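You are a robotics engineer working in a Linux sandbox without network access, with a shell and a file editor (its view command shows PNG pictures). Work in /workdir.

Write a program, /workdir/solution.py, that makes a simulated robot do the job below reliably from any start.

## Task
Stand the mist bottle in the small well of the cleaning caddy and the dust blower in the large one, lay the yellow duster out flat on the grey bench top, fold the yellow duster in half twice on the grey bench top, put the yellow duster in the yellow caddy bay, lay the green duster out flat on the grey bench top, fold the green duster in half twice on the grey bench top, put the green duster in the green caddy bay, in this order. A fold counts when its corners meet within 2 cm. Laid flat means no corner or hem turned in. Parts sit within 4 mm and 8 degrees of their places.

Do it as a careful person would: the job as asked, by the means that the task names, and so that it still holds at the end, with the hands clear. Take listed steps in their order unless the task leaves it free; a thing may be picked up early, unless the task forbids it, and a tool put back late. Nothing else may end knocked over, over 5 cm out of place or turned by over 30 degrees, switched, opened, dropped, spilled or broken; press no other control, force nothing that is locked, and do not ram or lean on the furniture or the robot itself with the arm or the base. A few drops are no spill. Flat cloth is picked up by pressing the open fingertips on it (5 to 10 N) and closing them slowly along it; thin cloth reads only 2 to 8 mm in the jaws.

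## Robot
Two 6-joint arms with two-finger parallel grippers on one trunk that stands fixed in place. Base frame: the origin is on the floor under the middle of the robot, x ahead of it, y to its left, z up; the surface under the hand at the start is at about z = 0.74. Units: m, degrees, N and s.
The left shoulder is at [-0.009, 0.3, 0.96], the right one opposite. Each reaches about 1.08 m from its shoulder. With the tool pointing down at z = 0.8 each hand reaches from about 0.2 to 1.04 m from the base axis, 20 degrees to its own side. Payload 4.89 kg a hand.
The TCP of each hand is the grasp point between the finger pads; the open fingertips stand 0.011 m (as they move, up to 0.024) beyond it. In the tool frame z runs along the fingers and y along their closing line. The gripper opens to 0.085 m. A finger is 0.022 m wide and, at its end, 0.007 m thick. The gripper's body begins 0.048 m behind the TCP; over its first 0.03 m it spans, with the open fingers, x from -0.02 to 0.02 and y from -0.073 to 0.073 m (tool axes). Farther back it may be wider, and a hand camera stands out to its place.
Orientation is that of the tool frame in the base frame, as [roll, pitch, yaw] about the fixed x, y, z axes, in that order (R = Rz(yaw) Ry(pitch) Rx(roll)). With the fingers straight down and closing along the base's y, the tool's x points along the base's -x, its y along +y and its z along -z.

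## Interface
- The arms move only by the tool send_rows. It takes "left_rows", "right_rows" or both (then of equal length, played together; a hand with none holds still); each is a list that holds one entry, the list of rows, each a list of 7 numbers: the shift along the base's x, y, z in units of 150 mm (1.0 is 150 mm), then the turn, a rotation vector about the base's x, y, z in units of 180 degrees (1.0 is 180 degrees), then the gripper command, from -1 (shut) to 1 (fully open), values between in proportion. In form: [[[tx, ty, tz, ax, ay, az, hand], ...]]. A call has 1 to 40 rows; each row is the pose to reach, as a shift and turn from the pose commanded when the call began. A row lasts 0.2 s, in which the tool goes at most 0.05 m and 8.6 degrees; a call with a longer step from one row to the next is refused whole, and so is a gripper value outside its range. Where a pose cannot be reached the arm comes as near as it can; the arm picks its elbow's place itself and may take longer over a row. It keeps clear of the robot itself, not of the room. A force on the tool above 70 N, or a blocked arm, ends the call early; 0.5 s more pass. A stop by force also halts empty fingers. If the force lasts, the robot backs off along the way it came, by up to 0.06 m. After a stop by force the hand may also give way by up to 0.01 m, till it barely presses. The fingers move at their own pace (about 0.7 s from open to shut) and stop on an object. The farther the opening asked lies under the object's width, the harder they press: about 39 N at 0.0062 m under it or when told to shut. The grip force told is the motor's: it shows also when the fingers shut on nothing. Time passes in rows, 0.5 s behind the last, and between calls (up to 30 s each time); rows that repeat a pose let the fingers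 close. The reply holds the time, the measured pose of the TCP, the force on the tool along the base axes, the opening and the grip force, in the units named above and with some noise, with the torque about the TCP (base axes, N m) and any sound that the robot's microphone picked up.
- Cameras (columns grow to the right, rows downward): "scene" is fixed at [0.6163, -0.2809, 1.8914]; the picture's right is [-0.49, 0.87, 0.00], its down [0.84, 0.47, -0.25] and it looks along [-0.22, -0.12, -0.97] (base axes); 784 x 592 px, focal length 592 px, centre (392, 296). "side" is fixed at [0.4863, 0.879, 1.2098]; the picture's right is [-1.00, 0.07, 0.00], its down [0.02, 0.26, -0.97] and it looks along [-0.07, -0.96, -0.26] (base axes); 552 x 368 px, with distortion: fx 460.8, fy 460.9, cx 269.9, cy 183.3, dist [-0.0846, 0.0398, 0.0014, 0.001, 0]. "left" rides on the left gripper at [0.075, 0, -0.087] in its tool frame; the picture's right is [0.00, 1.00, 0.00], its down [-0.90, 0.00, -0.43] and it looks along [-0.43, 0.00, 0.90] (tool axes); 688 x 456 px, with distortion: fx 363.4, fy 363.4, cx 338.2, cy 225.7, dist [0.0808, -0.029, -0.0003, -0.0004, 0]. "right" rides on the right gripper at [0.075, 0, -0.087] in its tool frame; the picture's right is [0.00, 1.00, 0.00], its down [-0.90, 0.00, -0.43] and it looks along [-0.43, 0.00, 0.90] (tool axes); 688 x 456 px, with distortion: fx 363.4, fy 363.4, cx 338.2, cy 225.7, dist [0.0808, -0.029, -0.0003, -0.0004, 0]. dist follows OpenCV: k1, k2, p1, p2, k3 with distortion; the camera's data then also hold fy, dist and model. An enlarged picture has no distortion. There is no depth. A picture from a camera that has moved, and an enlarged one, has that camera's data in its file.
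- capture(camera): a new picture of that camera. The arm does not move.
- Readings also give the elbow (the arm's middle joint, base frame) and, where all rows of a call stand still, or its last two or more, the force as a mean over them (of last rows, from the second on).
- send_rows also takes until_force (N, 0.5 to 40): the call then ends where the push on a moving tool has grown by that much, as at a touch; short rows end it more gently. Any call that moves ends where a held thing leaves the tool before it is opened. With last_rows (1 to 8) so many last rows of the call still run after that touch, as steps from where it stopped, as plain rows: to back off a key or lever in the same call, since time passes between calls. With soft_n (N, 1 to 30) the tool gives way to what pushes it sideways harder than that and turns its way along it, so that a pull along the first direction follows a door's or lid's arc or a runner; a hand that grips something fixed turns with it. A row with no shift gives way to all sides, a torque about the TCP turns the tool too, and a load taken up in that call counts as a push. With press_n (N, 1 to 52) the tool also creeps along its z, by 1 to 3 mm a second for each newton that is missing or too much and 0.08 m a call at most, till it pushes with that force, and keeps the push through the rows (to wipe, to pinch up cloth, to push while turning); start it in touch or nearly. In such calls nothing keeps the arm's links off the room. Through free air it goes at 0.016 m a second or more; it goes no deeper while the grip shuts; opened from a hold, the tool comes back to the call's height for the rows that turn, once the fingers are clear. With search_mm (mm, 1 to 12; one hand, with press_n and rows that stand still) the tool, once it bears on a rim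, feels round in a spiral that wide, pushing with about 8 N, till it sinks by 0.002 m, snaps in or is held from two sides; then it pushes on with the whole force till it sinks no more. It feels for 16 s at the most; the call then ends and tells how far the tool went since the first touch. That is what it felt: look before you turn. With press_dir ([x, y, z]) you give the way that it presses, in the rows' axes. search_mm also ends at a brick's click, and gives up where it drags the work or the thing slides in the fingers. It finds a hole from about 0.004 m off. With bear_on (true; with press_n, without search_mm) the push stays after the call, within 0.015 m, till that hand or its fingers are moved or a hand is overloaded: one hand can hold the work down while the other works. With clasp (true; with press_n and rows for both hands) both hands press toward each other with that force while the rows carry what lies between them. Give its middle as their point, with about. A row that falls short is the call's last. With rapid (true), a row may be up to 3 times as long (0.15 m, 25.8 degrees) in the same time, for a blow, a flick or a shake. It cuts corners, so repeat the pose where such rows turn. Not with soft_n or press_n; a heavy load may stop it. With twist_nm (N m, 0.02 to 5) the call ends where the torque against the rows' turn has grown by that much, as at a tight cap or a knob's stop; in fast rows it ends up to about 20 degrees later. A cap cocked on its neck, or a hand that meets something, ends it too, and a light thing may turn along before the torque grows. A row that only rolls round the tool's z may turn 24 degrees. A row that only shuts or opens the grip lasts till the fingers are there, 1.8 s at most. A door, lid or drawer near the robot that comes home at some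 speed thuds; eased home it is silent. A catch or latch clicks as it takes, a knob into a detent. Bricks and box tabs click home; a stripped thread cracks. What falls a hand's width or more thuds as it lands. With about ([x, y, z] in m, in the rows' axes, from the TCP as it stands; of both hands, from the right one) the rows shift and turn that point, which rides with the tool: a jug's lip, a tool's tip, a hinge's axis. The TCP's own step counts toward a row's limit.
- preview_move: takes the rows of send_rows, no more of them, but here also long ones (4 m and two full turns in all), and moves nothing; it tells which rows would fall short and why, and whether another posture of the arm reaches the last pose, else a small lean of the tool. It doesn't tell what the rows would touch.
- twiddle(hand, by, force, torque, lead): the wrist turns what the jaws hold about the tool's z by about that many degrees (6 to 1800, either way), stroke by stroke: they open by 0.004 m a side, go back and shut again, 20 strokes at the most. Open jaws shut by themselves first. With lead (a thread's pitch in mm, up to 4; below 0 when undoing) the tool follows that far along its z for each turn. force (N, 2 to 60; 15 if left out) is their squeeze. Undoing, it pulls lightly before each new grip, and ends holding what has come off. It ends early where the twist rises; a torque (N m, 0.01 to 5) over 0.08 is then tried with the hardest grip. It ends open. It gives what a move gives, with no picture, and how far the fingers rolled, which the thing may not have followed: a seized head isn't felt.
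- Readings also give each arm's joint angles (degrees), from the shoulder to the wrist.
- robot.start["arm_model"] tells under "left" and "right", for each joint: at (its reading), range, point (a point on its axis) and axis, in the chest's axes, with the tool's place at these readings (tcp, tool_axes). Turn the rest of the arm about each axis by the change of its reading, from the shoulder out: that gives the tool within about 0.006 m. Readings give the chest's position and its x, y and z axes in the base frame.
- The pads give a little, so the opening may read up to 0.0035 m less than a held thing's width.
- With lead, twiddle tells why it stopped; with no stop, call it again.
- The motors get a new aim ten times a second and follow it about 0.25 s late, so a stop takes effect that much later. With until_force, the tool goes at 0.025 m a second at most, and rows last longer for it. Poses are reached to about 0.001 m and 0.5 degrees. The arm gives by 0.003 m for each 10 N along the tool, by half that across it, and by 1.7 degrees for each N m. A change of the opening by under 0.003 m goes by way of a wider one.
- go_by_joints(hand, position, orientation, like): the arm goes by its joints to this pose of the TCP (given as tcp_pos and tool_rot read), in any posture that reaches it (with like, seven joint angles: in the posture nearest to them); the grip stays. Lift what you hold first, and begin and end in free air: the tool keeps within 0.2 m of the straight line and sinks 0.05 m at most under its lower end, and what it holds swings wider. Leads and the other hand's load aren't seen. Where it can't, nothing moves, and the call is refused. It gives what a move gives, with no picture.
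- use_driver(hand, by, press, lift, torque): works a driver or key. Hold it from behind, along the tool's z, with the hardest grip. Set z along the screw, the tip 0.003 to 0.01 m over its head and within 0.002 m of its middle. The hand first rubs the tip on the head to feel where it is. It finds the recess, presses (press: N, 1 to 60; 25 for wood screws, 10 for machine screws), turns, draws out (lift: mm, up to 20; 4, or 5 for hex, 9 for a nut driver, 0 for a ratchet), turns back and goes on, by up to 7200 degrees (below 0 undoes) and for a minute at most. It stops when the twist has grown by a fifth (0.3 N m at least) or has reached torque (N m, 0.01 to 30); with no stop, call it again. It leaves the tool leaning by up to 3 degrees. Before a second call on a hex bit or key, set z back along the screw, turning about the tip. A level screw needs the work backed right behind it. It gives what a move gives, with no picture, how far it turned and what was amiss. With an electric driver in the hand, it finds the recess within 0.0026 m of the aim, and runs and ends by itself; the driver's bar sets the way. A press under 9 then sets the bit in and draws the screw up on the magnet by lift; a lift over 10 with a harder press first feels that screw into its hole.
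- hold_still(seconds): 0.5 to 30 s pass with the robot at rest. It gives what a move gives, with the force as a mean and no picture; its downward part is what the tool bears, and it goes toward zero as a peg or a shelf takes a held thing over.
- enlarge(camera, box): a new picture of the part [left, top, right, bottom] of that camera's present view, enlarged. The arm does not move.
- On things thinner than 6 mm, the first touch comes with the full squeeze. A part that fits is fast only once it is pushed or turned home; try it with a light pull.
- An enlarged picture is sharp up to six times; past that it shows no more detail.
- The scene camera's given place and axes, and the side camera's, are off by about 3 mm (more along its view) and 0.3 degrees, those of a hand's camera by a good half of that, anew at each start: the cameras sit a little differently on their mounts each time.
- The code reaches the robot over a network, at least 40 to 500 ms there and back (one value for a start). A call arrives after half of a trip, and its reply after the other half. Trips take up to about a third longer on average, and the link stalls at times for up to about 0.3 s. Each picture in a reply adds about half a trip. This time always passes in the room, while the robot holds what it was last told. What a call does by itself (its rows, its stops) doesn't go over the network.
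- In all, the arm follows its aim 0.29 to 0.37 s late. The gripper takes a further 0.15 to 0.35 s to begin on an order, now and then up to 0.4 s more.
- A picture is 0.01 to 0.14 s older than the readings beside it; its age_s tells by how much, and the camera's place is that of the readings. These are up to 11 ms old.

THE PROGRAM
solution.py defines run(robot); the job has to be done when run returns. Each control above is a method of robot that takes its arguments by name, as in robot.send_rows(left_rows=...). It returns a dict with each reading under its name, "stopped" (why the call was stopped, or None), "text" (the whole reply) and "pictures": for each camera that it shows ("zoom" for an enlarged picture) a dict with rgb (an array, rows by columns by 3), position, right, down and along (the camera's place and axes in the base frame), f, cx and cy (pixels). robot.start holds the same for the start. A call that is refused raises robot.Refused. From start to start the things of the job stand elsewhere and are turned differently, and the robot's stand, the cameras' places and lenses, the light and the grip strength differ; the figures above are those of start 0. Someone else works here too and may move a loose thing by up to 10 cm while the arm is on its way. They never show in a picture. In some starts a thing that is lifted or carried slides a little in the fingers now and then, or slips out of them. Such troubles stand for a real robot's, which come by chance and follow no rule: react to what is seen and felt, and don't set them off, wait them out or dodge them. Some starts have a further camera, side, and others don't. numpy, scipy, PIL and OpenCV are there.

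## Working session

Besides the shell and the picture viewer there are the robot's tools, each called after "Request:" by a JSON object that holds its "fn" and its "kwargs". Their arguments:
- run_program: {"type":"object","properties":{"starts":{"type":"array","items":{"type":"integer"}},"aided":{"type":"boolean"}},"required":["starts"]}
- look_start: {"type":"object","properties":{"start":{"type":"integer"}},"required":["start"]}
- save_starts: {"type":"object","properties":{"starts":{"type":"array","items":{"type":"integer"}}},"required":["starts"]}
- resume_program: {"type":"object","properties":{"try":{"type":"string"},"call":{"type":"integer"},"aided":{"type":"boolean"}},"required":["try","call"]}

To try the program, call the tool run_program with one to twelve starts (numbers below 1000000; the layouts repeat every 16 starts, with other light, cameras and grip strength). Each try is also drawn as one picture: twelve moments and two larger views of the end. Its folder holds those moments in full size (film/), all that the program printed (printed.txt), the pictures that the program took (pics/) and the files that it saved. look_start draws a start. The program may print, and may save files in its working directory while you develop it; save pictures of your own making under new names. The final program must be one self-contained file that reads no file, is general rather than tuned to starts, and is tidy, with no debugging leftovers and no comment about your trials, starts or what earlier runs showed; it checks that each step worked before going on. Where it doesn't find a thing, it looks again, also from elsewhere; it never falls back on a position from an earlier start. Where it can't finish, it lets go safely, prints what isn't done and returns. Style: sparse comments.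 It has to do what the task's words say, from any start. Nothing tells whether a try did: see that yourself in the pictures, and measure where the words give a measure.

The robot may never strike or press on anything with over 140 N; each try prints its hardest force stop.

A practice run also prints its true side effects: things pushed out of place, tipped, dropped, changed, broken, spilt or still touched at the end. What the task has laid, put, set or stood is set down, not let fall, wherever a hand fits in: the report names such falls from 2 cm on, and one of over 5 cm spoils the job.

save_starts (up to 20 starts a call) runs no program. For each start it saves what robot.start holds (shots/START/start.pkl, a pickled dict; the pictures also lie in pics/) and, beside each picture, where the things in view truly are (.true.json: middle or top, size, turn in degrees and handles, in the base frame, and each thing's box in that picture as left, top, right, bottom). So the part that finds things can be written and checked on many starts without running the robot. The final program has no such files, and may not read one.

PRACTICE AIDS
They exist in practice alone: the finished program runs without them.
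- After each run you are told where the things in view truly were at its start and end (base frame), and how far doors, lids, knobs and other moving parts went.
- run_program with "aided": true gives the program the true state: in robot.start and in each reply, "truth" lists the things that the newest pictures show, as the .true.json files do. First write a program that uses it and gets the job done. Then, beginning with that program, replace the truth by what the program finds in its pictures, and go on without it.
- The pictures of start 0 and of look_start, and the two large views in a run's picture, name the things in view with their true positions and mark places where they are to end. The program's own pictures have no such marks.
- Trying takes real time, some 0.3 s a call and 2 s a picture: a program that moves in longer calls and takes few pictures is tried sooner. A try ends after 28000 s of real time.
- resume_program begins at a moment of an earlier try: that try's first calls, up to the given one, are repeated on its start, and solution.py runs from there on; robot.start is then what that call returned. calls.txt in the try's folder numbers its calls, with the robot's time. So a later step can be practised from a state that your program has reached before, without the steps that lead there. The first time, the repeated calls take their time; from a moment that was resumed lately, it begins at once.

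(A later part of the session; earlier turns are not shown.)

```bash
cd /workdir; cat dev/cloth.py
```

```text
from hands import *  #D
SIZE = 0.29
KEEN = 53
SKEW = way(-71)
P = dict(light=(0.032, 3.5), slant=0, force=9, limit=1e9, gap=0.02)  #D

Spot = namedtuple('Spot', 'middle inner cost shift slant', defaults=(0.0, 1, np.zeros(3)))
Stance = namedtuple('Stance', 'cost middle inner shift yaw lean R balls')


def quadrilateral(xy):
    """The four outermost points, anticlockwise from the far left."""
    hull = cv2.convexHull(xy[:, :2].astype(np.float32))[:, 0].astype(float)
    pick = [int(np.argmax(hull @ way(45 + 90 * k)[:2])) for k in range(4)]
    for k in list(range(4)) * 3:
        d = hull[pick[(k + 1) % 4]] - hull[pick[k - 1]]
        pick[k] = int(np.argmax(hull @ vec(d[1], -d[0])))
    return np.c_[hull[pick], np.zeros(4)]


def squared(xy):
    """Where the lines along the four sides of an outline meet, anticlockwise from the far left."""
    quad, lines = quadrilateral(xy), []
    for a, b in zip(quad, np.roll(quad, -1, 0)):
        u = unit(b - a)
        s, off = (xy - a) @ u / max(norm(b - a), 1e-6), (xy - a) @ cross(UP, u)
        side = xy[(np.abs(s - 0.5) < 0.38) & (np.abs(off) < 0.035), :2].astype(np.float32)
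        if len(side) < 10:
            return quad
        dx, dy, x, y = cv2.fitLine(side, cv2.DIST_L1, 0, 1e-5, 1e-3).ravel()
        lines.append(cross(vec(x, y, 1), vec(x + dx, y + dy, 1)))
    meet = np.array([cross(lines[k - 1], lines[k]) for k in range(4)])
    meet = meet * XY / np.where(np.abs(meet[:, 2:]) > 1e-6, meet[:, 2:], 1e-6)
    return np.where(np.linalg.norm(meet - quad, axis=1, keepdims=True) < 0.05, meet, quad)


class Duster(Outline):
    def __init__(self, relief):
        super().__init__(relief)
        self.share = cv2.contourArea(self.xy[:, :2].astype(np.float32)) / SIZE ** 2
        self.middle = (self.xy.min(0) + self.xy.max(0)) / 2
        inner = cv2.erode(relief.mask.astype(np.uint8), disc(5)) > 0
        self.top = cv2.medianBlur(np.clip(relief.height * inner * 2000, 0, 255).astype(np.uint8), 25).max() / 2000
        self.corners = {int(i): self.corner(i) for i in self.peaks(35)}
        self.quad = squared(self.xy)
        self.sides = np.linalg.norm(np.roll(self.quad, -1, 0) - self.quad, axis=1)
        self.tips = np.array([self.xy[np.argmin(np.linalg.norm(self.xy - p, axis=1))] for p in self.quad])
        self.blunt = np.linalg.norm(self.tips - self.quad, axis=1)
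        self.keen = np.array([self.keenness[np.linalg.norm(self.xy - p, axis=1) < 0.025].max() for p in self.tips])
        self.turned = self.blunt * (self.keen < KEEN)
        quad = self.quad[:, :2].astype(np.float32)
        self.wavy = max(abs(cv2.pointPolygonTest(quad, tuple(map(float, p[:2])), True)) for p in self.xy)
        spokes = [turn(UP, -90 * k) @ (p - self.quad.mean(0)) for k, p in enumerate(self.quad)]
        self.square = self.quad.mean(0) + [turn(UP, 90 * k) @ unit(sum(spokes)) * SIZE / 2 ** 0.5 for k in range(4)]

    def slack(self, i, j):
        """How much nearer two corners lie than those of a flat duster."""
        return norm(self.square[i] - self.square[j]) - norm(self.tips[i] - self.tips[j])

    def flat(self, leeway):
        return (self.share > 0.955 - 0.025 * leeway and self.sides.min() > SIZE - 0.011 - 0.01 * leeway and self.top < 0.018
                and self.wavy < 0.009 + 0.01 * leeway ** 2 and self.blunt.max() < 0.012 + 0.016 * leeway ** 2
                and self.turned.max() < 0.011 + 0.012 * leeway ** 4)

    def measured(self, spine):
        """How far each point of the rim lies along, and in from, the side that faces this way."""
        k = self.facing(spine)
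        along = unit(self.quad[(k + 1) % 4] - self.quad[k])
        return (self.xy - self.quad[k]) @ along, (self.xy - self.quad[k]) @ cross(UP, along)

    def strip_gap(self):
        """How far apart the corners lie after one fold: what one layer is too long, the other is too short."""
        s, d = self.measured(SKEW)
        ends = [d[s < s.min() + 0.04].max(), d[s > s.max() - 0.04].max()]
        if min(ends) < 0.125 or np.ptp(s) < SIZE - 0.025 or self.share < 0.43 or self.top > 0.03:
            return 1.0
        return float(np.hypot(max(0, 2 * max(ends) + 0.004 - SIZE), max(0, np.ptp(s[d > 0.11]) - SIZE)))

    def stack_gap(self):
        """The same after two folds."""
        s, d = self.measured(way(0))
        if d.max() < 0.12 or self.share < 0.205 or self.top > 0.05:
            return 1.0
        return float(np.hypot(max(0, 2 * d.max() + 0.006 - SIZE), max(0, 1.3 * (np.ptp(s[d > 0.7 * d.max()]) + 0.002 - SIZE / 2))))

    def hems(self, i):
        runs = [self.xy[self.part(i + 3 * s, 14, s)] for s in (1, -1)]
        return runs, [unit(p[-4:].mean(0) - p[:4].mean(0)) for p in runs]

    def corner(self, i):
        """How much a point of the rim looks like a corner of the cloth: square, thin, with straight hems."""
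        runs, ways = self.hems(i)
        angle = np.degrees(np.arccos(np.clip(ways[0] @ ways[1], -1, 1)))
        wobble = max(np.abs((p - p.mean(0)) @ cross(UP, w)).max() for p, w in zip(runs, ways))
        thin = sorted(np.percentile(self.thick[self.part(i, 22, s)], 20) for s in (1, -1))
        return float(ramp(abs(angle - 86), 48, 12) * (0.7 + 0.3 * ramp(wobble, 0.005, 0.002))
                     * (0.2 + 0.45 * ramp(thin[0], 0.012, 0.006) + 0.35 * ramp(thin[1], 0.016, 0.006)))

    def apart(self, i, j):
        return min((i - j) % self.n, (j - i) % self.n) * self.STEP

    def holds(self):
        """Points of the rim worth taking hold of: its corners, and where a hem runs out of sight."""
        found = dict(self.corners)
        thin = ndimage.minimum_filter1d(self.thick < 0.007, 21, mode='wrap')
        for i in np.flatnonzero(thin & ~(np.roll(thin, 1) & np.roll(thin, -1))):
            if all(self.apart(i, j) > 0.05 for j in found):
                found[int(i)] = 0.0
        return found

    def pairs(self, widest):
        """(promise, i, j) for holding up the rim from point i to point j; best are two neighbouring corners."""
        holds, found = self.holds(), []
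        for i, j in itertools.permutations(holds, 2):
            part, d = self.part(i, (j - i) % self.n), norm(self.xy[i] - self.xy[j])
            if not 0.09 < d < widest or len(part) > self.n / 2:
                continue
            between = max([q for k, q in holds.items() if k in part[15:-15]], default=0)
            hem = np.mean(ramp(self.thick[part], 0.011, 0.006)) * ramp(d / len(part) / self.STEP, 0.75, 0.93)
            wide = (min(d, SIZE) - 4 * max(0, d - SIZE - 0.008)) / SIZE
            beyond = max(0, cv2.contourArea(self.xy[part, :2].astype(np.float32), True)) / SIZE ** 2
            sure = 0.7 * holds[i] * holds[j] + 0.2 * (holds[i] + holds[j]) - 0.4 * between - 1.5 * beyond
            found.append((sure + wide * (0.7 + 0.6 * hem), i, j))
        return sorted(found, reverse=True)

    def spots(self, i, opening):
        """Ways to pinch the rim at point i."""
        _, ways = self.hems(i)
        d = unit(cross(UP, ways[0] - ways[1]))
        sharp = float(ramp(ways[0] @ ways[1], -0.9, -0.3))
        found = []
        for angle, deeper in itertools.product((0, -40, 40), (0, 0.018, 0.036) if self.share < 0.7 else (0,)):
            u = turn(UP, angle) @ d
            middle = self.xy[i] + d * (0.016 - 0.007 * (1 - sharp) + deeper) + u * opening / 2
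            under = np.array([[middle + u * s + cross(UP, u) * t for s in np.linspace(-0.55, 0.65, 30) * opening]
                              for t in (-0.006, 0.006)])
            off = 1 - self.relief.covers(under).mean()
            hem = ramp(self.relief.seen(self.relief.lines, self.relief.behind(under)).max(1).min(), 0.025, 0.05)
            found.append(Spot(middle, u, abs(angle) / 100 + 2 * off + 20 * max(0, self.relief.at(under).max() - 0.007)
                              + 20 * deeper + 1.2 * hem * (1 - self.corners.get(i, 0))))
        return sorted(found, key=lambda spot: spot.cost)[:4]

    def run(self, a, b):
        """Points from a to b and the length of cloth up to each."""
        line = np.linspace(a, b, 100)
        line[:, 2] = ndimage.gaussian_filter1d(self.relief.at(line), 1.5)
        return line * XY, np.r_[0, np.cumsum(np.linalg.norm(np.diff(line, axis=0), axis=1))]

    def facing(self, d):
        """The side whose outside looks most nearly along d."""
        return int(np.argmax([cross(unit(self.quad[(k + 1) % 4] - self.quad[k]), UP) @ d for k in range(4)]))

    def halfway(self, k, inset):
        """The middle of side k by length of cloth, this far inside the rim."""
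        a, b = self.quad[k % 4], self.quad[(k + 1) % 4]
        along = unit(b - a)
        inward = cross(UP, along)
        line, s = self.run(a + along * 0.004 + inward * 0.02, b - along * 0.004 + inward * 0.02)
        p = line[np.searchsorted(s, s[-1] / 2)] - inward * 0.02
        rim = self.xy[np.abs((self.xy - p) @ along) < 0.012]
        rim = rim[np.linalg.norm(rim - p, axis=1) < 0.05]
        return p + inward * (inset + (np.median((rim - p) @ inward) if len(rim) else 0))


class Pinching(Lookout):
    """The pinches that work cloth."""

    def stances(self, hand, spots, opening, z=FELT):
        """The ways for a hand to stand on any of these spots with both fingertips, cheapest first."""
        found = []
        for p, d, cost, shift, slant in spots:
            for yaw, lean in itertools.product((heading(d) - 90, heading(d) + 90), range(-40, 41, 8)):
                R = down(yaw, lean)
                t, end = touching(p, R, opening, z), touching(p + d * shift * opening / 2, R, 0, z)
                (span, roll), (last, _) = stretch(hand, t + UP * 0.03, R), stretch(hand, end, R)
                if max(span, last) > 0.808 or not -150 < roll < 160 or R[:, 2] @ slant < slant @ slant:
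                    continue
                balls = np.vstack([body(hand, t, R, opening), gripper(end, R)])
                if self.room.gap(balls) > 0.002:
                    found.append(Stance(cost + abs(lean) / 60 + abs(wrap(yaw)) / 200, p, d, shift, yaw, lean, R, balls))
        return sorted(found, key=lambda s: s.cost)

    def plans(self, spots, opening, z=FELT):
        """(cost, stance of each hand) for one or two lists of spots, cheapest first."""
        found = []
        for hands in itertools.permutations(SIDE, len(spots)):
            for both in itertools.product(*[self.stances(h, s, opening, z) for h, s in zip(hands, spots)]):
                found.append((sum(s.cost for s in both), dict(zip(hands, both))))
        return (p for p in sorted(found, key=lambda p: p[0]) if len(spots) == 1 or gap(*[s.balls for s in p[1].values()]) > 0.012)

    def above(self, plan, opening, z=FELT):
        goals = {h: self.rest(h) for h in SIDE}
        for h, s in plan.items():
            t = touching(s.middle, s.R, opening, z)
            goals[h] = [(t + UP * 0.04, reaching(h, t + UP * 0.04, s.R, 0.812), jaw(opening)), (t - s.R[:, 2] * 0.005, s.R)]
        return goals

    def press(self, hands, force, **options):
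        for _ in range(3):
            self.a.play({h: [self.a.pose(h)] * 3 for h in hands}, press_n=force, **options)
            if min(self.a.force(h)[2] for h in hands) > 0.4 * force:
                break

    def pinch(self, plan, opening, z=FELT, force=6, alone=True):
        """Pinch up a pleat; with shift the inner finger stays where it is."""
        a = self.a
        self.travel({h: goal for h, goal in self.above(plan, opening, z).items() if alone or h in plan})
        self.press(plan, force)
        for h in plan: log('pressed', state(a, h))  #D
        a.play({h: [(a.pos(h) + s.inner * s.shift * opening / 2 * f, a.rot(h), jaw(opening * (1 - f)))
                    for f in np.linspace(0, 1, 2 + int(opening / 0.006))[1:]] for h, s in plan.items()}, press_n=force)
        weak = [h for h in plan if a.now[h + '_finger_force'] < 22]
        if weak:
            a.play({h: [(a.pos(h), a.rot(h), g) for g in (jaw(max(0.0032, a.width(h) + 0.0005)), SHUT)] for h in weak})
        for h in plan: log('pinched', state(a, h))  #D
        self.check(plan)

    def unpinch(self, inner, opening, more=0.0):
        """Press the pleat's foot on the bench and draw it out flat with the outer finger."""
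        a = self.a
        self.press(inner, 4)
        for h in inner: log('landed', state(a, h))  #D
        a.play({h: [(a.pos(h) - d * (opening / 2 + more) * f - a.rot(h)[:, 2] * (tip(opening * f) - tip(0)), a.rot(h), jaw(opening * f))
                    for f in np.linspace(0, 1, 8)[1:]] for h, d in inner.items()}, press_n=4)
        for h in inner: log('unpinched', state(a, h))  #D

    def holding(self, hand):
        return self.a.grip[hand] == SHUT and self.a.width(hand) > 0.00025

    def check(self, hands, stopped=None):
        if stopped or not all(map(self.holding, hands)):
            raise Mishap(stopped or 'the cloth is not in the fingers')

    def carry(self, *steps, **options):
        self.check(steps[0], self.a.move({h: [s[h] for s in steps] for h in steps[0]}, **options))

    def tips(self, hand):
        return self.a.pos(hand) + self.a.rot(hand)[:, 2] * tip(0)

    @staticmethod
    def held(hand, q, R):
        """A pose like R that puts the shut fingertips at q."""
        for _ in range(2):
            R = reaching(hand, q - R[:, 2] * tip(0), R, 0.808)
        return q - R[:, 2] * tip(0), R, SHUT

    def level(self, hand, q, yaw, lean):
        """A pose with both shut fingertips level on q, leaning as nearly as asked as the arm can."""
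        for other in sorted(range(-36, 37, 4), key=lambda x: abs(x - lean)):
            R = down(yaw, other)
            if stretch(hand, touching(q, R, 0, q[2]), R)[0] < 0.803:
                return touching(q, R, 0, q[2]), R, SHUT
        return self.held(hand, q, down(yaw))


class Laundry(Pinching):
    """The work on the dusters, done on the clear strip of bench between the caddy and the wall."""
    astray = True
    n = 0  #D

    def survey(self, colour, low, high, tallest=0.07):
        """The relief of a duster within a rectangle of the bench, told apart from the bay's walls."""
        a, y = self.a, (low[1] + high[1]) / 2
        hand = 'right' if y < 0.03 else 'left'
        for x in max(0.3, low[0] + 0.12) - np.arange(0, 0.15, 0.01):
            spots = [vec(x, y + s * 0.055 * SIDE[hand], 1.135) for s in (-1, 1)]
            R = reaching(hand, spots[0], down())
            if x < 0.27 or a.expect(hand, (spots[1], R)).project(vec(low[0], y, TOP))[1] > -5:
                break
        grid = Grid(low, high, 0.0008)
        corners = [vec(x, y + s * (high[1] - y), TOP) for x in (low[0], high[0]) for s in (-0.9, 0.9)]
        self.travel({hand: [(spots[1], R, 1.0)], OTHER[hand]: self.rest(OTHER[hand])}, hold=2)
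        first = a.zoom(hand, corners)
        a.move({hand: [(spots[0], R)]}, hold=2)
        second = a.zoom(hand, corners)
        relief = Relief(first, second, grid, colour, tallest, self.walls(colour, first.pos, grid))
        self.n += 1; self.name = f'L{self.n:02d}'; self.last = relief  #D
< truncated lines 278-484 >
...st):
                rest = tuple(k for k in range(4) if k not in first)
                if v.slack(*rest) > 0.012:
                    self.draw_out(v, rest)
                return True
        return False

    def brush(self, v, k, angles):
        """Hold the duster's middle and brush outward over corner k, which opens it if it is turned up."""
        depth, out = np.clip(v.blunt[k], 0.008, 0.04), unit(v.square[k] - v.square.mean(0))
        for angle in angles:
            u = turn(UP, angle * np.sign(out[0] * out[1])) @ out
            start = v.tips[k] - out * depth - u * 0.018
            if self.stroke(v, [start, start - u * 0.15], [u * (2 * depth + 0.032), 0 * u], 5):
                return True
        return False

    def flatten(self, colour, folded, tries=60):
        """Work the duster till it lies flat; give the look that shows it so."""
        strokes, brushed, rounds, idle, mishaps, best, width = 0, 0, 0, 0, 0, 0.0, 0.0
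        for _ in range(tries):
            if time.time() - T0 > P['limit']: raise TimeoutError  #D
            try:
                if self.astray:
                    self.fetch(colour, *(P['light'] if folded and not mishaps else (0.045, 7)))
                    folded = False
                v = self.look(colour)
                if v.flat(np.clip(rounds / 16 - 0.1, 0, 1)):
                    return v
                flip = False
                if v.share > 0.8 and v.sides.min() > SIZE - 0.075:
                    strokes, rounds, k = strokes + 1, rounds + 1, int(np.argmax(v.turned))
                    if v.turned[k] > 0.011 and (strokes > 1 or v.share > 0.94):
                        brushed += 1
                        flip = brushed > 2
                        if not flip and self.brush(v, k, (0, 20, 35) if brushed == 1 else (35, -20, 0)):
                            continue
                    if not flip and strokes <= (3 if v.wavy > 0.022 else 6) and self.smooth(v):
                        continue
                diagonal = width > 0.25 and v.share < 0.6
                idle = 0 if v.share > best + 0.05 else idle + (not diagonal or idle == 0)
                strokes, brushed, best = 0, 0, max(best, v.share)
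                stuck = idle > (1 if v.share < 0.6 else 3) and v.share < 0.8 or folded and v.share < 0.3
                widest = 0.8 * np.ptp(v.xy[:, 1]) if diagonal else 0.315 if v.share > 0.38 else 1.0
                if flip: log('FLIP')  #D
                light = (v.share < 0.3 or v.share < 0.52 and (folded or idle > 0)) and not mishaps
                if light: log('LIGHT', P['light'])  #D
                width, mishaps = self.shake_out(v, 0 if stuck else widest, flip, *(P['light'] if light else (0.05, 6))), 0
                folded = False
                if flip or not width:
                    best, idle = 0.0, 0
            except Mishap as e:  #D
                log('MISHAP', e, state(self.a, 'left'), state(self.a, 'right'))  #D
            #F except Mishap:
                self.let_go()
                mishaps += 1
                self.astray |= mishaps % 3 == 0
        return None

    def let_go(self):
        """Set down on the strip whatever cloth the hands still hold."""
        a = self.a
        raised = [h for h in SIDE if self.holding(h) and self.tips(h)[2] > TOP + 0.06]
        if len(raised) == 1:
            a.move(self.route({OTHER[raised[0]]: self.rest(OTHER[raised[0]])})[1])
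            try:
                return self.trail(raised[0], 0.04, SIDE[raised[0]])
            except Mishap:
                pass
        a.move({h: [self.held(h, at(self.tips(h), min(self.tips(h)[2], TOP + 0.03)), a.rot(h)) if self.holding(h) else (),
                    (None, None, max(a.grip[h], jaw(0.03)))] for h in SIDE})

    def laying(self, plan, spin, spine, ahead, length, tilt, drag, z=TOP):
        """The steps that lift a pinched fold, turn it by spin, and lay it down with its spine leading."""
        middle = sum(s.middle for s in plan.values()) / len(plan)
        hung = at(spine - ahead * (length + 0.02 + drag), z + length + 0.03)
        steps = [(at(middle, hung[2]), 0, 0), ((at(middle, hung[2]) + hung) / 2, 0.5, 0), (hung, 1, 0),
                 (at(spine - ahead * (length + 0.01 + 0.4 * drag), z + length - 0.005 - drag / 8), 1, 0.2),
                 (at(spine - ahead * 0.025, z + 0.03), 1, 0.8), (at(spine, z + 0.012), 1, 1)]
        return [{h: self.held(h, p + turn(UP, spin * f) @ (s.middle - middle), turn(cross(UP, ahead), tilt * g) @ turn(UP, spin * f) @ s.R)
                 for h, s in plan.items()} for p, f, g in steps]

    def lay(self, plan, course):
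        """Lift what is pinched, draw its ridge taut, lay it down and slip the fingers off it."""
        a = self.a
        self.carry(course(plan)[0], speed=0.1)
        if len(plan) == 2:
            apart = unit((self.tips('left') - self.tips('right')) * XY)
            before = norm(self.tips('left') - self.tips('right'))  #D
            a.move({h: [(a.pos(h) + apart * SIDE[h] * 0.012,)] for h in plan}, speed=0.008, until_force=1.5)
            log('tauten', norm(self.tips('left') - self.tips('right')) - before, (a.force('right') - a.force('left')) @ apart / 2)  #D
        steps = course({h: s._replace(middle=self.tips(h) * XY) for h, s in plan.items()})
        for h in plan: log('hung', state(a, h))  #D
        self.carry(*steps[1:3], speed=0.12, hold=2)
        self.carry(*steps[3:], speed=0.1)
        for h in plan: log('laid', state(a, h))  #D
        a.move({h: [(a.pos(h) + UP * 0.012 * abs(a.rot(h)[2, 1]), None, jaw(0.028))] for h in plan}, speed=0.1)
        a.move({h: [(a.pos(h) - a.rot(h)[:, 2] * 0.04 + UP * 0.01,)] for h in plan}, speed=0.1)

    def folding(self, spots, across, spine, ahead, tilt, drag, opening):
        """How to pinch both ends of a line over the cloth and lay it down as the spine, what lay across now underneath."""
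        spin, options = wrap(heading(ahead) - heading(across)), []
        for (cost, plan), part in itertools.product(itertools.islice(self.plans([[s] for s in spots], opening), 40), (1, 0.6, 0.2)):
            course = functools.partial(self.laying, spin=spin, spine=spine, ahead=ahead, length=SIZE / 2 - opening / 2, tilt=tilt * part, drag=drag)
            steps = course(plan)
            bent = max(degrees(step[h][1] @ (turn(UP, spin * f) @ s.R).T) for step, f in zip(steps, (0, 0.5, 1)) for h, s in plan.items())
            if all(-160 < stretch(h, *step[h][:2])[1] < 168 for step in steps for h in plan):
                options.append((cost + bent / 15 - part, plan, course, steps))
        for _, plan, course, steps in sorted(options, key=lambda option: option[0]):
            if self.clearance({h: [s[h] for s in steps] for h in plan}, steps[0]) > 0 and self.route(self.above(plan, opening))[0] > 0:
                log('tilt', course.keywords['tilt'], _, {h: (s.yaw, s.lean) for h, s in plan.items()}, [round(degrees(s[h][1] @ plan[h].R.T)) for h in plan for s in steps[2::3]])  #D
                return plan, course
        raise Mishap('the fold is out of reach')

    def first_fold(self, v, opening=0.04):
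        """Fold the duster into a slanting strip, which both arms can reach."""
        k = v.facing(way(0))
        ends = [v.halfway(k + j, 0.014) for j in (1, 3)]
        across = unit(cross(ends[0] - ends[1], UP))
        plan, course = self.folding([Spot(p - across * 0.002, across, 0, 0) for p in ends], across,
                                    vec(self.near + 0.17, self.mid, 0) + SKEW * 0.07, SKEW, 20, 0.07, opening)
        self.mark(v, 'fold', plan); log('FOLD', 1)  #D
        self.pinch(plan, opening, force=9)
        self.lay(plan, course)

    def trailing_end(self, colour):
        """The left and right corners of the end that lies on the bench behind the hands, and how blunt they are."""
        grid = Grid((self.near + 0.005, self.mid - 0.14), (self.tips('left')[0] - 0.045, self.mid + 0.14), 0.001)
        points, corners, blunt = grid.points(0), [], []
        ims = []  #D
        for hand in SIDE:
            flat = self.a.see(hand).flat(grid, TOP + 0.005)
            mask = largest(cv2.morphologyEx(coloured(flat, colour).astype(np.uint8), cv2.MORPH_OPEN, disc(1)))
            corners.append(points[mask][np.argmax(points[mask] @ way(135 * SIDE[hand]))] if mask.any() else np.zeros(3))
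            blunt.append(np.sum(np.linalg.norm(points[mask] - corners[-1], axis=1) < 0.02) / (np.pi * 20 ** 2))
            ims.append(flat.copy()); cv2.circle(ims[-1], tuple(map(int, grid.cell(corners[-1]))), 3, (255, 0, 0))  #D
        save(self.name.replace('L', 'E') + f'_{NOW[0]:.0f}.png', np.vstack(ims))  #D
        return np.array(corners, float), max(blunt)

    def second_fold(self, colour, v, opening=0.05, inset=0.016):
        """Hang the strip by its near end, trail the other end out under it, and lay the held end back on that."""
        k = v.facing(turn(UP, -90) @ SKEW)
        corner, along = v.quad[k], unit(v.quad[(k + 1) % 4] - v.quad[k])
        inner, width = cross(UP, along), v.sides[k]
        slant = turn(UP, -P['slant']) @ inner
        spots = [[Spot(corner + along * s + inner * inset + u * opening / 2, u)] for s, u in ((0.014, slant), (width - 0.014, inner))]
        length, x = SIZE - inset - opening, self.near + 0.055
        end, spin = vec(x, self.mid + width / 2, 0), -heading(inner)

        def over(plan, place, spin, ahead=0.0, z=0.0):
            """Poses that bring the held end's open corner over a place, or so far ahead of it."""
            return {h: self.held(h, place + turn(UP, spin) @ (s.middle + s.inner * opening / 2 - corner) + vec(ahead, 0, TOP + z),
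                                 turn(UP, spin) @ s.R) for h, s in plan.items()}

        def course(plan):
            way_out = ((-0.03, length + 0.03), (-0.005, length - 0.008), (0.155, length - 0.15), (0.115, 0.06))
            return [over(plan, corner, 0, 0, 0.05)] + [over(plan, end, spin, ahead - inset - opening, z) for ahead, z in way_out]

        for _, plan in itertools.islice(self.plans(spots, opening), 40):
            steps = course(plan) + [over(plan, end, spin, -opening / 2, 0.008)]
            if (all(-160 < stretch(h, p, R)[1] < 168 and abs(R[2, 1]) < 0.02 for h, (p, R, _) in steps[-1].items())
                    and self.clearance({h: [s[h] for s in steps] for h in plan}, steps[0]) > 0 and self.route(self.above(plan, opening))[0] > 0):
                break
        else:
            raise Mishap('the fold is out of reach')
        self.mark(v, 'fold', plan); log('FOLD', 2, {h: (s.yaw, s.lean) for h, s in plan.items()}, P['slant'], P['force'])  #D
        self.pinch(plan, opening, force=P['force'])
        log('CATCH', self.a.width('left'), self.a.width('right'))  #D
        self.carry(steps[0], speed=0.1)
        for _ in range(3):
            self.carry(steps[1], speed=0.15, hold=3)
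            self.carry(*steps[2:5], speed=0.1, hold=2)
            seen, blunt = self.trailing_end(colour)
            log('ENDSEEN', (seen - [end, end - vec(0, width, 0)])[:, :2] * 1000, blunt, state(self.a, 'left'), state(self.a, 'right'))  #D
            if np.abs(seen - [end, end - vec(0, width, 0)]).max() < 0.025 and blunt < 0.4:
                break
        else:
            seen = np.array([end, end - vec(0, width, 0)])
        spin += wrap(heading(seen[0] - seen[1]) - 90)
        self.carry(over(plan, seen[0], spin, 0.012, 0.025), over(plan, seen[0], spin, 0.003, 0.012), speed=0.08)
        self.unpinch({h: turn(UP, spin) @ s.inner for h, s in plan.items()}, opening, 0.004)

    def stow(self, colour, v, opening=0.065):
        """Take the folded duster by its spine and lay it in its bay."""
        k, z = v.facing(way(0)), FELT + 0.006
        inner, ahead = cross(UP, unit(v.quad[(k + 1) % 4] - v.quad[k])), self.caddy.R[:, 0]
        course = functools.partial(self.laying, spin=wrap(heading(-ahead) - heading(inner)), spine=self.bay(colour) + ahead * 0.042,
                                   ahead=ahead, length=0.11, tilt=0, drag=0, z=TOP + 0.01)
        for _, plan in self.plans([[Spot(v.halfway(k, inset), inner, 20 * inset) for inset in (0.02, 0.028)]], opening, z):
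            (hand, _), = plan.items()
            steps = course(plan)
            if (self.clearance({hand: [step[hand] for step in steps]}, {OTHER[hand]: self.rest(OTHER[hand])[0], **steps[0]}) > 0
                    and self.route(self.above(plan, opening, z))[0] > 0):
                self.mark(v, 'stow', plan); log('STOW', {h: (s.yaw, s.lean) for h, s in plan.items()})  #D
                self.pinch(plan, opening, z, force=9)
                self.lay({hand: plan[hand]._replace(middle=self.tips(hand) * XY)}, course)
                self.astray = True
                return
        raise Mishap('no hold within reach')

    def stowed(self, colour, limit):
        """Whether the duster lies folded within its bay."""
        self.watch_caddy()
        middle = self.bay(colour)
        v = self.survey(colour, middle[:2] - 0.13, middle[:2] + 0.13)
        beyond = np.abs((v.relief.grid.points(FLOOR) - middle) @ self.caddy.R).max(2) > BAY[0] / 2
        spilt = (v.relief.patches & beyond).sum() * v.relief.grid.res ** 2
        log('INBAY', v.stack_gap(), spilt, (v.middle - middle)[:2])  #D
        return v.stack_gap() < limit and spilt < 0.0004

    def fold_and_stow(self, colour, v, limit):
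        """Take a flat duster through the steps, each only if the look before it shows the last one done."""
        for step, ready in ((self.first_fold, lambda v: v.flat(1)), (functools.partial(self.second_fold, colour), lambda v: v.strip_gap() < limit),
                            (functools.partial(self.stow, colour), lambda v: v.stack_gap() < limit)):
            for tries_left in (2, 1, 0):
                seen, v = v or self.look(colour), None
                if not ready(seen):
                    log('REDO', seen.strip_gap(), seen.stack_gap())  #D
                    return False
                try:
                    step(seen)
                    break
                except Mishap as e:  #D
                    log('MISHAP', e, state(self.a, 'left'), state(self.a, 'right'))  #D
                #F except Mishap:
                    self.let_go()
                    if not tries_left:
                        return False
        return self.stowed(colour, limit)

    def launder(self, colour, tries=8):
        """Tell whether the duster could be laid flat, folded twice and put in its bay."""
        self.astray = True
        for n in range(tries):
            v = self.flatten(colour, n > 0)
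            try:
                if v and self.fold_and_stow(colour, v, P['gap'] + 0.001 * n):
                    return True
            except Mishap as e:  #D
                log('MISHAP', e, state(self.a, 'left'), state(self.a, 'right'))  #D
            #F except Mishap:
                self.let_go()
        return False
```

Request:
{"fn": "run_program", "kwargs": {"starts": [240,241,242,243,244,245,246,247,248,249,250,251], "aided": true}}

```text
start 240: the program ran to its end; ended at 523 s after 247 calls; force stops 0; side effects: cloth yellow is still touched; picture: runs/025_start240/film.png
truly, at the start (base frame, m): mist bottle middle [0.444, -0.123, 0.8], turned -54.0 degrees; dust blower middle [0.593, -0.365, 0.799], turned -172.0 degrees; yellow duster middle [0.555, -0.772, 0.765]; grey bench top top [0.648, -0.227, 0.74], turned -90.0 degrees; yellow caddy bay top [0.585, -0.192, 0.744], turned -90.0 degrees; green duster middle [0.712, -0.797, 0.762]; green caddy bay top [0.392, -0.192, 0.744], turned -90.0 degrees; cleaning caddy middle [0.488, -0.155, 0.753], turned -90.0 degrees
truly, at the end (base frame, m): mist bottle middle [0.444, -0.123, 0.8], turned -54.0 degrees; dust blower middle [0.593, -0.365, 0.799], turned -172.0 degrees; yellow duster middle [0.923, 0.003, 0.748]; grey bench top top [0.648, -0.227, 0.74], turned -90.0 degrees; yellow caddy bay top [0.585, -0.192, 0.744], turned -90.0 degrees; green duster middle [0.711, -0.797, 0.761]; cleaning caddy middle [0.488, -0.155, 0.753], turned -90.0 degrees; teal t-shirt middle [0.607, 0.325, 0.774]
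crash, see log

start 241: the program ran to its end; ended at 515 s after 208 calls; force stops 0; side effects: cloth yellow is still touched; picture: runs/025_start241/film.png
truly, at the start (base frame, m): mist bottle middle [0.609, 0.066, 0.796], turned -149.0 degrees; dust blower middle [0.565, -0.307, 0.799], turned -22.0 degrees; yellow duster middle [0.36, -0.687, 0.765]; grey bench top top [0.598, -0.177, 0.74], turned -90.0 degrees; yellow caddy bay top [0.535, -0.142, 0.744], turned -90.0 degrees; green duster middle [0.517, -0.659, 0.762]; green caddy bay top [0.342, -0.142, 0.744], turned -90.0 degrees; cleaning caddy middle [0.438, -0.105, 0.753], turned -90.0 degrees; cloth tub middle [0.446, -0.666, 0.765], turned -80.0 degrees
truly, at the end (base frame, m): mist bottle middle [0.6, 0.068, 0.796], turned -139.0 degrees; dust blower middle [0.565, -0.307, 0.799], turned -22.0 degrees; yellow duster middle [0.734, -0.006, 0.747]; grey bench top top [0.598, -0.177, 0.74], turned -90.0 degrees; yellow caddy bay top [0.535, -0.142, 0.744], turned -90.0 degrees; green duster middle [0.516, -0.66, 0.761]; green caddy bay top [0.342, -0.142, 0.744], turned -90.0 degrees; cleaning caddy middle [0.438, -0.105, 0.753], turned -90.0 degrees; teal t-shirt middle [0.557, 0.375, 0.774]; wash basket middle [0.46, 0.382, 0.775], turned -90.0 degrees; teal t-shirt middle [0.363, 0.39, 0.774]
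crash, see log

start 242: the program ran to its end; ended at 579 s after 264 calls; force stops 0; side effects: none; picture: runs/025_start242/film.png
truly, at the start (base frame, m): mist bottle middle [0.577, -0.19, 0.8], turned 116.0 degrees; dust blower middle [0.449, 0.076, 0.799], turned 167.0 degrees; yellow duster middle [0.668, -0.475, 0.765]; grey bench top top [0.598, -0.177, 0.74], turned -90.0 degrees; yellow caddy bay top [0.535, -0.142, 0.744], turned -90.0 degrees; green duster middle [0.513, -0.439, 0.762]; green caddy bay top [0.342, -0.142, 0.744], turned -90.0 degrees; cloth tub middle [0.58, -0.46, 0.765], turned 77.0 degrees; cleaning caddy middle [0.438, -0.105, 0.753], turned -90.0 degrees
truly, at the end (base frame, m): mist bottle middle [0.577, -0.19, 0.8], turned 116.0 degrees; dust blower middle [0.449, 0.076, 0.799], turned 167.0 degrees; yellow duster middle [0.765, 0.0, 0.745]; grey bench top top [0.598, -0.177, 0.74], turned -90.0 degrees; yellow caddy bay top [0.535, -0.142, 0.744], turned -90.0 degrees; green duster middle [0.513, -0.439, 0.761]; green caddy bay top [0.342, -0.142, 0.744], turned -90.0 degrees; cloth tub middle [0.58, -0.46, 0.765], turned 77.0 degrees; teal t-shirt middle [0.557, 0.375, 0.774]; cleaning caddy middle [0.438, -0.105, 0.753], turned -90.0 degrees

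start 243: the program ran to its end; ended at 528 s after 225 calls; force stops 0; side effects: cloth yellow is still touched; picture: runs/025_start243/film.png
truly, at the start (base frame, m): mist bottle middle [0.415, 0.122, 0.758], turned -88.0 degrees; dust blower middle [0.696, -0.403, 0.799], turned -126.0 degrees; yellow duster middle [0.513, -0.762, 0.765]; grey bench top top [0.648, -0.277, 0.74], turned -90.0 degrees; yellow caddy bay top [0.585, -0.242, 0.744], turned -90.0 degrees; green duster middle [0.67, -0.733, 0.762]; green caddy bay top [0.392, -0.242, 0.744], turned -90.0 degrees; cleaning caddy middle [0.488, -0.205, 0.753], turned -90.0 degrees; cloth tub middle [0.599, -0.74, 0.765], turned -80.0 degrees; socket frame middle [0.416, -0.572, 0.579], turned -90.0 degrees
truly, at the end (base frame, m): mist bottle middle [0.415, 0.122, 0.758], turned -88.0 degrees; dust blower middle [0.696, -0.403, 0.799], turned -126.0 degrees; yellow duster middle [0.82, -0.048, 0.744]; grey bench top top [0.648, -0.277, 0.74], turned -90.0 degrees; yellow caddy bay top [0.585, -0.242, 0.744], turned -90.0 degrees; green duster middle [0.669, -0.733, 0.761]; green caddy bay top [0.392, -0.242, 0.744], turned -90.0 degrees; cleaning caddy middle [0.488, -0.205, 0.753], turned -90.0 degrees; teal t-shirt middle [0.607, 0.275, 0.774]; wash basket middle [0.51, 0.282, 0.775], turned -90.0 degrees; test parts board middle [0.488, -0.295, 0.568], turned -90.0 degrees; teal t-shirt middle [0.413, 0.29, 0.774]
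crash, see log

start 244: the program ran to its end; ended at 488 s after 210 calls; force stops 0; side effects: cloth yellow is still touched; picture: runs/025_start244/film.png
truly, at the start (base frame, m): mist bottle middle [0.456, -0.312, 0.796], turned -171.0 degrees; dust blower middle [0.534, -0.043, 0.811], turned 86.0 degrees; yellow duster middle [0.534, -0.71, 0.765]; grey bench top top [0.648, -0.227, 0.74], turned -90.0 degrees; yellow caddy bay top [0.585, -0.192, 0.744], turned -90.0 degrees; green duster middle [0.689, -0.746, 0.762]; green caddy bay top [0.392, -0.192, 0.744], turned -90.0 degrees; cleaning caddy middle [0.488, -0.155, 0.753], turned -90.0 degrees; cloth tub middle [0.622, -0.724, 0.765], turned -103.0 degrees
truly, at the end (base frame, m): mist bottle middle [0.456, -0.312, 0.796], turned -171.0 degrees; dust blower middle [0.534, -0.043, 0.811], turned 86.0 degrees; yellow duster middle [0.874, -0.021, 0.745]; grey bench top top [0.648, -0.227, 0.74], turned -90.0 degrees; yellow caddy bay top [0.585, -0.192, 0.744], turned -90.0 degrees; green duster middle [0.689, -0.746, 0.761]; green caddy bay top [0.392, -0.192, 0.744], turned -90.0 degrees; cleaning caddy middle [0.488, -0.155, 0.753], turned -90.0 degrees; teal t-shirt middle [0.607, 0.325, 0.774]; wash basket middle [0.51, 0.332, 0.775], turned -90.0 degrees

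start 245: the program ran to its end; ended at 421 s after 189 calls; force stops 1, the hardest at 75 N; side effects: none; picture: runs/025_start245/film.png
truly, at the start (base frame, m): mist bottle middle [0.558, -0.309, 0.796], turned 147.0 degrees; dust blower middle [0.719, -0.031, 0.799], turned 134.0 degrees; yellow duster middle [0.538, -0.776, 0.765]; grey bench top top [0.648, -0.227, 0.74], turned -90.0 degrees; yellow caddy bay top [0.585, -0.192, 0.744], turned -90.0 degrees; green duster middle [0.695, -0.802, 0.762]; green caddy bay top [0.392, -0.192, 0.744], turned -90.0 degrees; teal t-shirt middle [0.413, 0.34, 0.774]; wash basket middle [0.51, 0.332, 0.775], turned -90.0 degrees; teal t-shirt middle [0.607, 0.325, 0.774]
truly, at the end (base frame, m): mist bottle middle [0.558, -0.309, 0.796], turned 147.0 degrees; dust blower middle [0.683, 0.066, 0.76], turned -144.0 degrees; yellow duster middle [0.863, -0.002, 0.742]; grey bench top top [0.648, -0.227, 0.74], turned -90.0 degrees; yellow caddy bay top [0.585, -0.192, 0.744], turned -90.0 degrees; green duster middle [0.693, -0.801, 0.761]; green caddy bay top [0.392, -0.192, 0.744], turned -90.0 degrees; teal t-shirt middle [0.607, 0.325, 0.774]; wash basket middle [0.51, 0.332, 0.775], turned -90.0 degrees; teal t-shirt middle [0.413, 0.34, 0.774]

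start 246: the program ran to its end; ended at 483 s after 215 calls; force stops 0; side effects: none; picture: runs/025_start246/film.png
truly, at the start (base frame, m): mist bottle middle [0.475, -0.026, 0.8], turned -90.0 degrees; dust blower middle [0.513, 0.097, 0.811], turned -49.0 degrees; yellow duster middle [0.459, -0.617, 0.765]; grey bench top top [0.598, -0.077, 0.74], turned -90.0 degrees; yellow caddy bay top [0.535, -0.042, 0.744], turned -90.0 degrees; green duster middle [0.618, -0.629, 0.762]; green caddy bay top [0.342, -0.042, 0.744], turned -90.0 degrees; cloth tub middle [0.548, -0.618, 0.765], turned -94.0 degrees; cleaning caddy middle [0.438, -0.005, 0.753], turned -90.0 degrees
truly, at the end (base frame, m): mist bottle middle [0.481, 0.011, 0.767], turned -112.0 degrees; dust blower middle [0.513, 0.097, 0.811], turned -49.0 degrees; yellow duster middle [0.559, -0.044, 0.759]; grey bench top top [0.598, -0.077, 0.74], turned -90.0 degrees; yellow caddy bay top [0.535, -0.042, 0.744], turned -90.0 degrees; green duster middle [0.617, -0.629, 0.761]; green caddy bay top [0.342, -0.042, 0.744], turned -90.0 degrees; cleaning caddy middle [0.438, -0.005, 0.753], turned -90.0 degrees; cloth tub middle [0.548, -0.618, 0.765], turned -94.0 degrees

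start 247: the program ran to its end; ended at 562 s after 248 calls; force stops 0; side effects: none; picture: runs/025_start247/film.png
truly, at the start (base frame, m): mist bottle middle [0.449, -0.263, 0.8], turned -133.0 degrees; dust blower middle [0.639, -0.169, 0.803], turned -139.0 degrees; yellow duster middle [0.427, -0.679, 0.765]; grey bench top top [0.648, -0.227, 0.74], turned -90.0 degrees; yellow caddy bay top [0.585, -0.192, 0.744], turned -90.0 degrees; green duster middle [0.58, -0.724, 0.762]; green caddy bay top [0.392, -0.192, 0.744], turned -90.0 degrees; teal t-shirt middle [0.413, 0.34, 0.774]; wash basket middle [0.51, 0.332, 0.775], turned -90.0 degrees; teal t-shirt middle [0.607, 0.325, 0.774]; cloth tub middle [0.514, -0.698, 0.765], turned -107.0 degrees
truly, at the end (base frame, m): mist bottle middle [0.449, -0.263, 0.8], turned -133.0 degrees; dust blower middle [0.639, -0.169, 0.803], turned -139.0 degrees; yellow duster middle [0.83, 0.078, 0.746]; grey bench top top [0.648, -0.227, 0.74], turned -90.0 degrees; yellow caddy bay top [0.585, -0.192, 0.744], turned -90.0 degrees; green duster middle [0.578, -0.724, 0.761]; green caddy bay top [0.392, -0.192, 0.744], turned -90.0 degrees; teal t-shirt middle [0.607, 0.325, 0.774]; wash basket middle [0.51, 0.332, 0.775], turned -90.0 degrees; cloth tub middle [0.514, -0.698, 0.765], turned -107.0 degrees; cleaning caddy middle [0.488, -0.155, 0.753], turned -90.0 degrees; teal t-shirt middle [0.413, 0.34, 0.774]
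crash, see log

start 248: the program ran to its end; ended at 494 s after 215 calls; force stops 0; side effects: none; picture: runs/025_start248/film.png
truly, at the start (base frame, m): mist bottle middle [0.517, -0.134, 0.8], turned 155.0 degrees; dust blower middle [0.668, -0.021, 0.799], turned 45.0 degrees; yellow duster middle [0.398, -0.525, 0.765]; grey bench top top [0.598, -0.177, 0.74], turned -90.0 degrees; yellow caddy bay top [0.535, -0.142, 0.744], turned -90.0 degrees; green duster middle [0.555, -0.556, 0.762]; green caddy bay top [0.342, -0.142, 0.744], turned -90.0 degrees; cleaning caddy middle [0.438, -0.105, 0.753], turned -90.0 degrees; cloth tub middle [0.486, -0.537, 0.765], turned -101.0 degrees
truly, at the end (base frame, m): mist bottle middle [0.512, -0.133, 0.8], turned 155.0 degrees; dust blower middle [0.654, -0.043, 0.799], turned 47.0 degrees; yellow duster middle [0.804, 0.073, 0.742]; grey bench top top [0.598, -0.177, 0.74], turned -90.0 degrees; yellow caddy bay top [0.53, -0.141, 0.744], turned -89.0 degrees; green duster middle [0.554, -0.556, 0.761]; green caddy bay top [0.337, -0.142, 0.744], turned -89.0 degrees; teal t-shirt middle [0.557, 0.374, 0.774]; wash basket middle [0.46, 0.382, 0.775], turned -90.0 degrees; teal t-shirt middle [0.363, 0.39, 0.774]

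start 249: the program ran to its end; ended at 464 s after 190 calls; force stops 0; side effects: none; picture: runs/025_start249/film.png
truly, at the start (base frame, m): mist bottle middle [0.433, -0.238, 0.8], turned -162.0 degrees; dust blower middle [0.545, -0.214, 0.803], turned 72.0 degrees; yellow duster middle [0.646, -0.594, 0.765]; grey bench top top [0.648, -0.227, 0.74], turned -90.0 degrees; yellow caddy bay top [0.585, -0.192, 0.744], turned -90.0 degrees; green duster middle [0.489, -0.569, 0.762]; green caddy bay top [0.392, -0.192, 0.744], turned -90.0 degrees; cleaning caddy middle [0.488, -0.155, 0.753], turned -90.0 degrees; cloth tub middle [0.558, -0.586, 0.765], turned 81.0 degrees
truly, at the end (base frame, m): mist bottle middle [0.433, -0.238, 0.8], turned -162.0 degrees; dust blower middle [0.545, -0.214, 0.803], turned 72.0 degrees; yellow duster middle [0.816, -0.003, 0.747]; grey bench top top [0.648, -0.227, 0.74], turned -90.0 degrees; yellow caddy bay top [0.585, -0.192, 0.744], turned -90.0 degrees; green duster middle [0.489, -0.569, 0.761]; green caddy bay top [0.392, -0.192, 0.744], turned -90.0 degrees; cloth tub middle [0.558, -0.586, 0.765], turned 81.0 degrees; teal t-shirt middle [0.607, 0.325, 0.774]; cleaning caddy middle [0.488, -0.155, 0.753], turned -90.0 degrees; wash basket middle [0.51, 0.332, 0.775], turned -90.0 degrees

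start 250: the program ran to its end; ended at 445 s after 194 calls; force stops 0; side effects: none; picture: runs/025_start250/film.png
truly, at the start (base frame, m): mist bottle middle [0.432, -0.196, 0.796], turned -65.0 degrees; dust blower middle [0.66, 0.138, 0.799], turned -106.0 degrees; yellow duster middle [0.366, -0.531, 0.765]; grey bench top top [0.598, -0.077, 0.74], turned -90.0 degrees; yellow caddy bay top [0.535, -0.042, 0.744], turned -90.0 degrees; green duster middle [0.523, -0.553, 0.762]; green caddy bay top [0.342, -0.042, 0.744], turned -90.0 degrees; cloth tub middle [0.454, -0.537, 0.765], turned -98.0 degrees; cleaning caddy middle [0.438, -0.005, 0.753], turned -90.0 degrees
truly, at the end (base frame, m): mist bottle middle [0.432, -0.196, 0.796], turned -65.0 degrees; dust blower middle [0.66, 0.138, 0.799], turned -106.0 degrees; yellow duster middle [0.735, 0.017, 0.747]; grey bench top top [0.598, -0.077, 0.74], turned -90.0 degrees; yellow caddy bay top [0.535, -0.042, 0.744], turned -90.0 degrees; green duster middle [0.523, -0.553, 0.761]; green caddy bay top [0.342, -0.042, 0.744], turned -90.0 degrees; cloth tub middle [0.454, -0.537, 0.765], turned -98.0 degrees; cleaning caddy middle [0.438, -0.005, 0.753], turned -90.0 degrees; teal t-shirt middle [0.557, 0.475, 0.774]; wash basket middle [0.46, 0.482, 0.775], turned -90.0 degrees

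start 251: the program ran to its end; ended at 594 s after 255 calls; force stops 0; side effects: none; picture: runs/025_start251/film.png
truly, at the start (base frame, m): mist bottle middle [0.6, 0.062, 0.796], turned 178.0 degrees; dust blower middle [0.528, 0.019, 0.811], turned 148.0 degrees; yellow duster middle [0.342, -0.656, 0.765]; grey bench top top [0.598, -0.177, 0.74], turned -90.0 degrees; yellow caddy bay top [0.535, -0.142, 0.744], turned -90.0 degrees; green duster middle [0.5, -0.671, 0.762]; green caddy bay top [0.342, -0.142, 0.744], turned -90.0 degrees; cleaning caddy middle [0.438, -0.105, 0.753], turned -90.0 degrees; cloth tub middle [0.431, -0.658, 0.765], turned -95.0 degrees
truly, at the end (base frame, m): mist bottle middle [0.6, 0.062, 0.796], turned 178.0 degrees; dust blower middle [0.528, 0.019, 0.811], turned 148.0 degrees; yellow duster middle [0.746, 0.015, 0.747]; grey bench top top [0.598, -0.177, 0.74], turned -90.0 degrees; yellow caddy bay top [0.535, -0.142, 0.744], turned -90.0 degrees; green duster middle [0.499, -0.671, 0.761]; green caddy bay top [0.342, -0.142, 0.744], turned -90.0 degrees; teal t-shirt middle [0.557, 0.375, 0.774]; wash basket middle [0.46, 0.382, 0.775], turned -90.0 degrees; cloth tub middle [0.431, -0.658, 0.765], turned -95.0 degrees; cleaning caddy middle [0.438, -0.105, 0.753], turned -90.0 degrees; teal t-shirt middle [0.363, 0.39, 0.774]
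```

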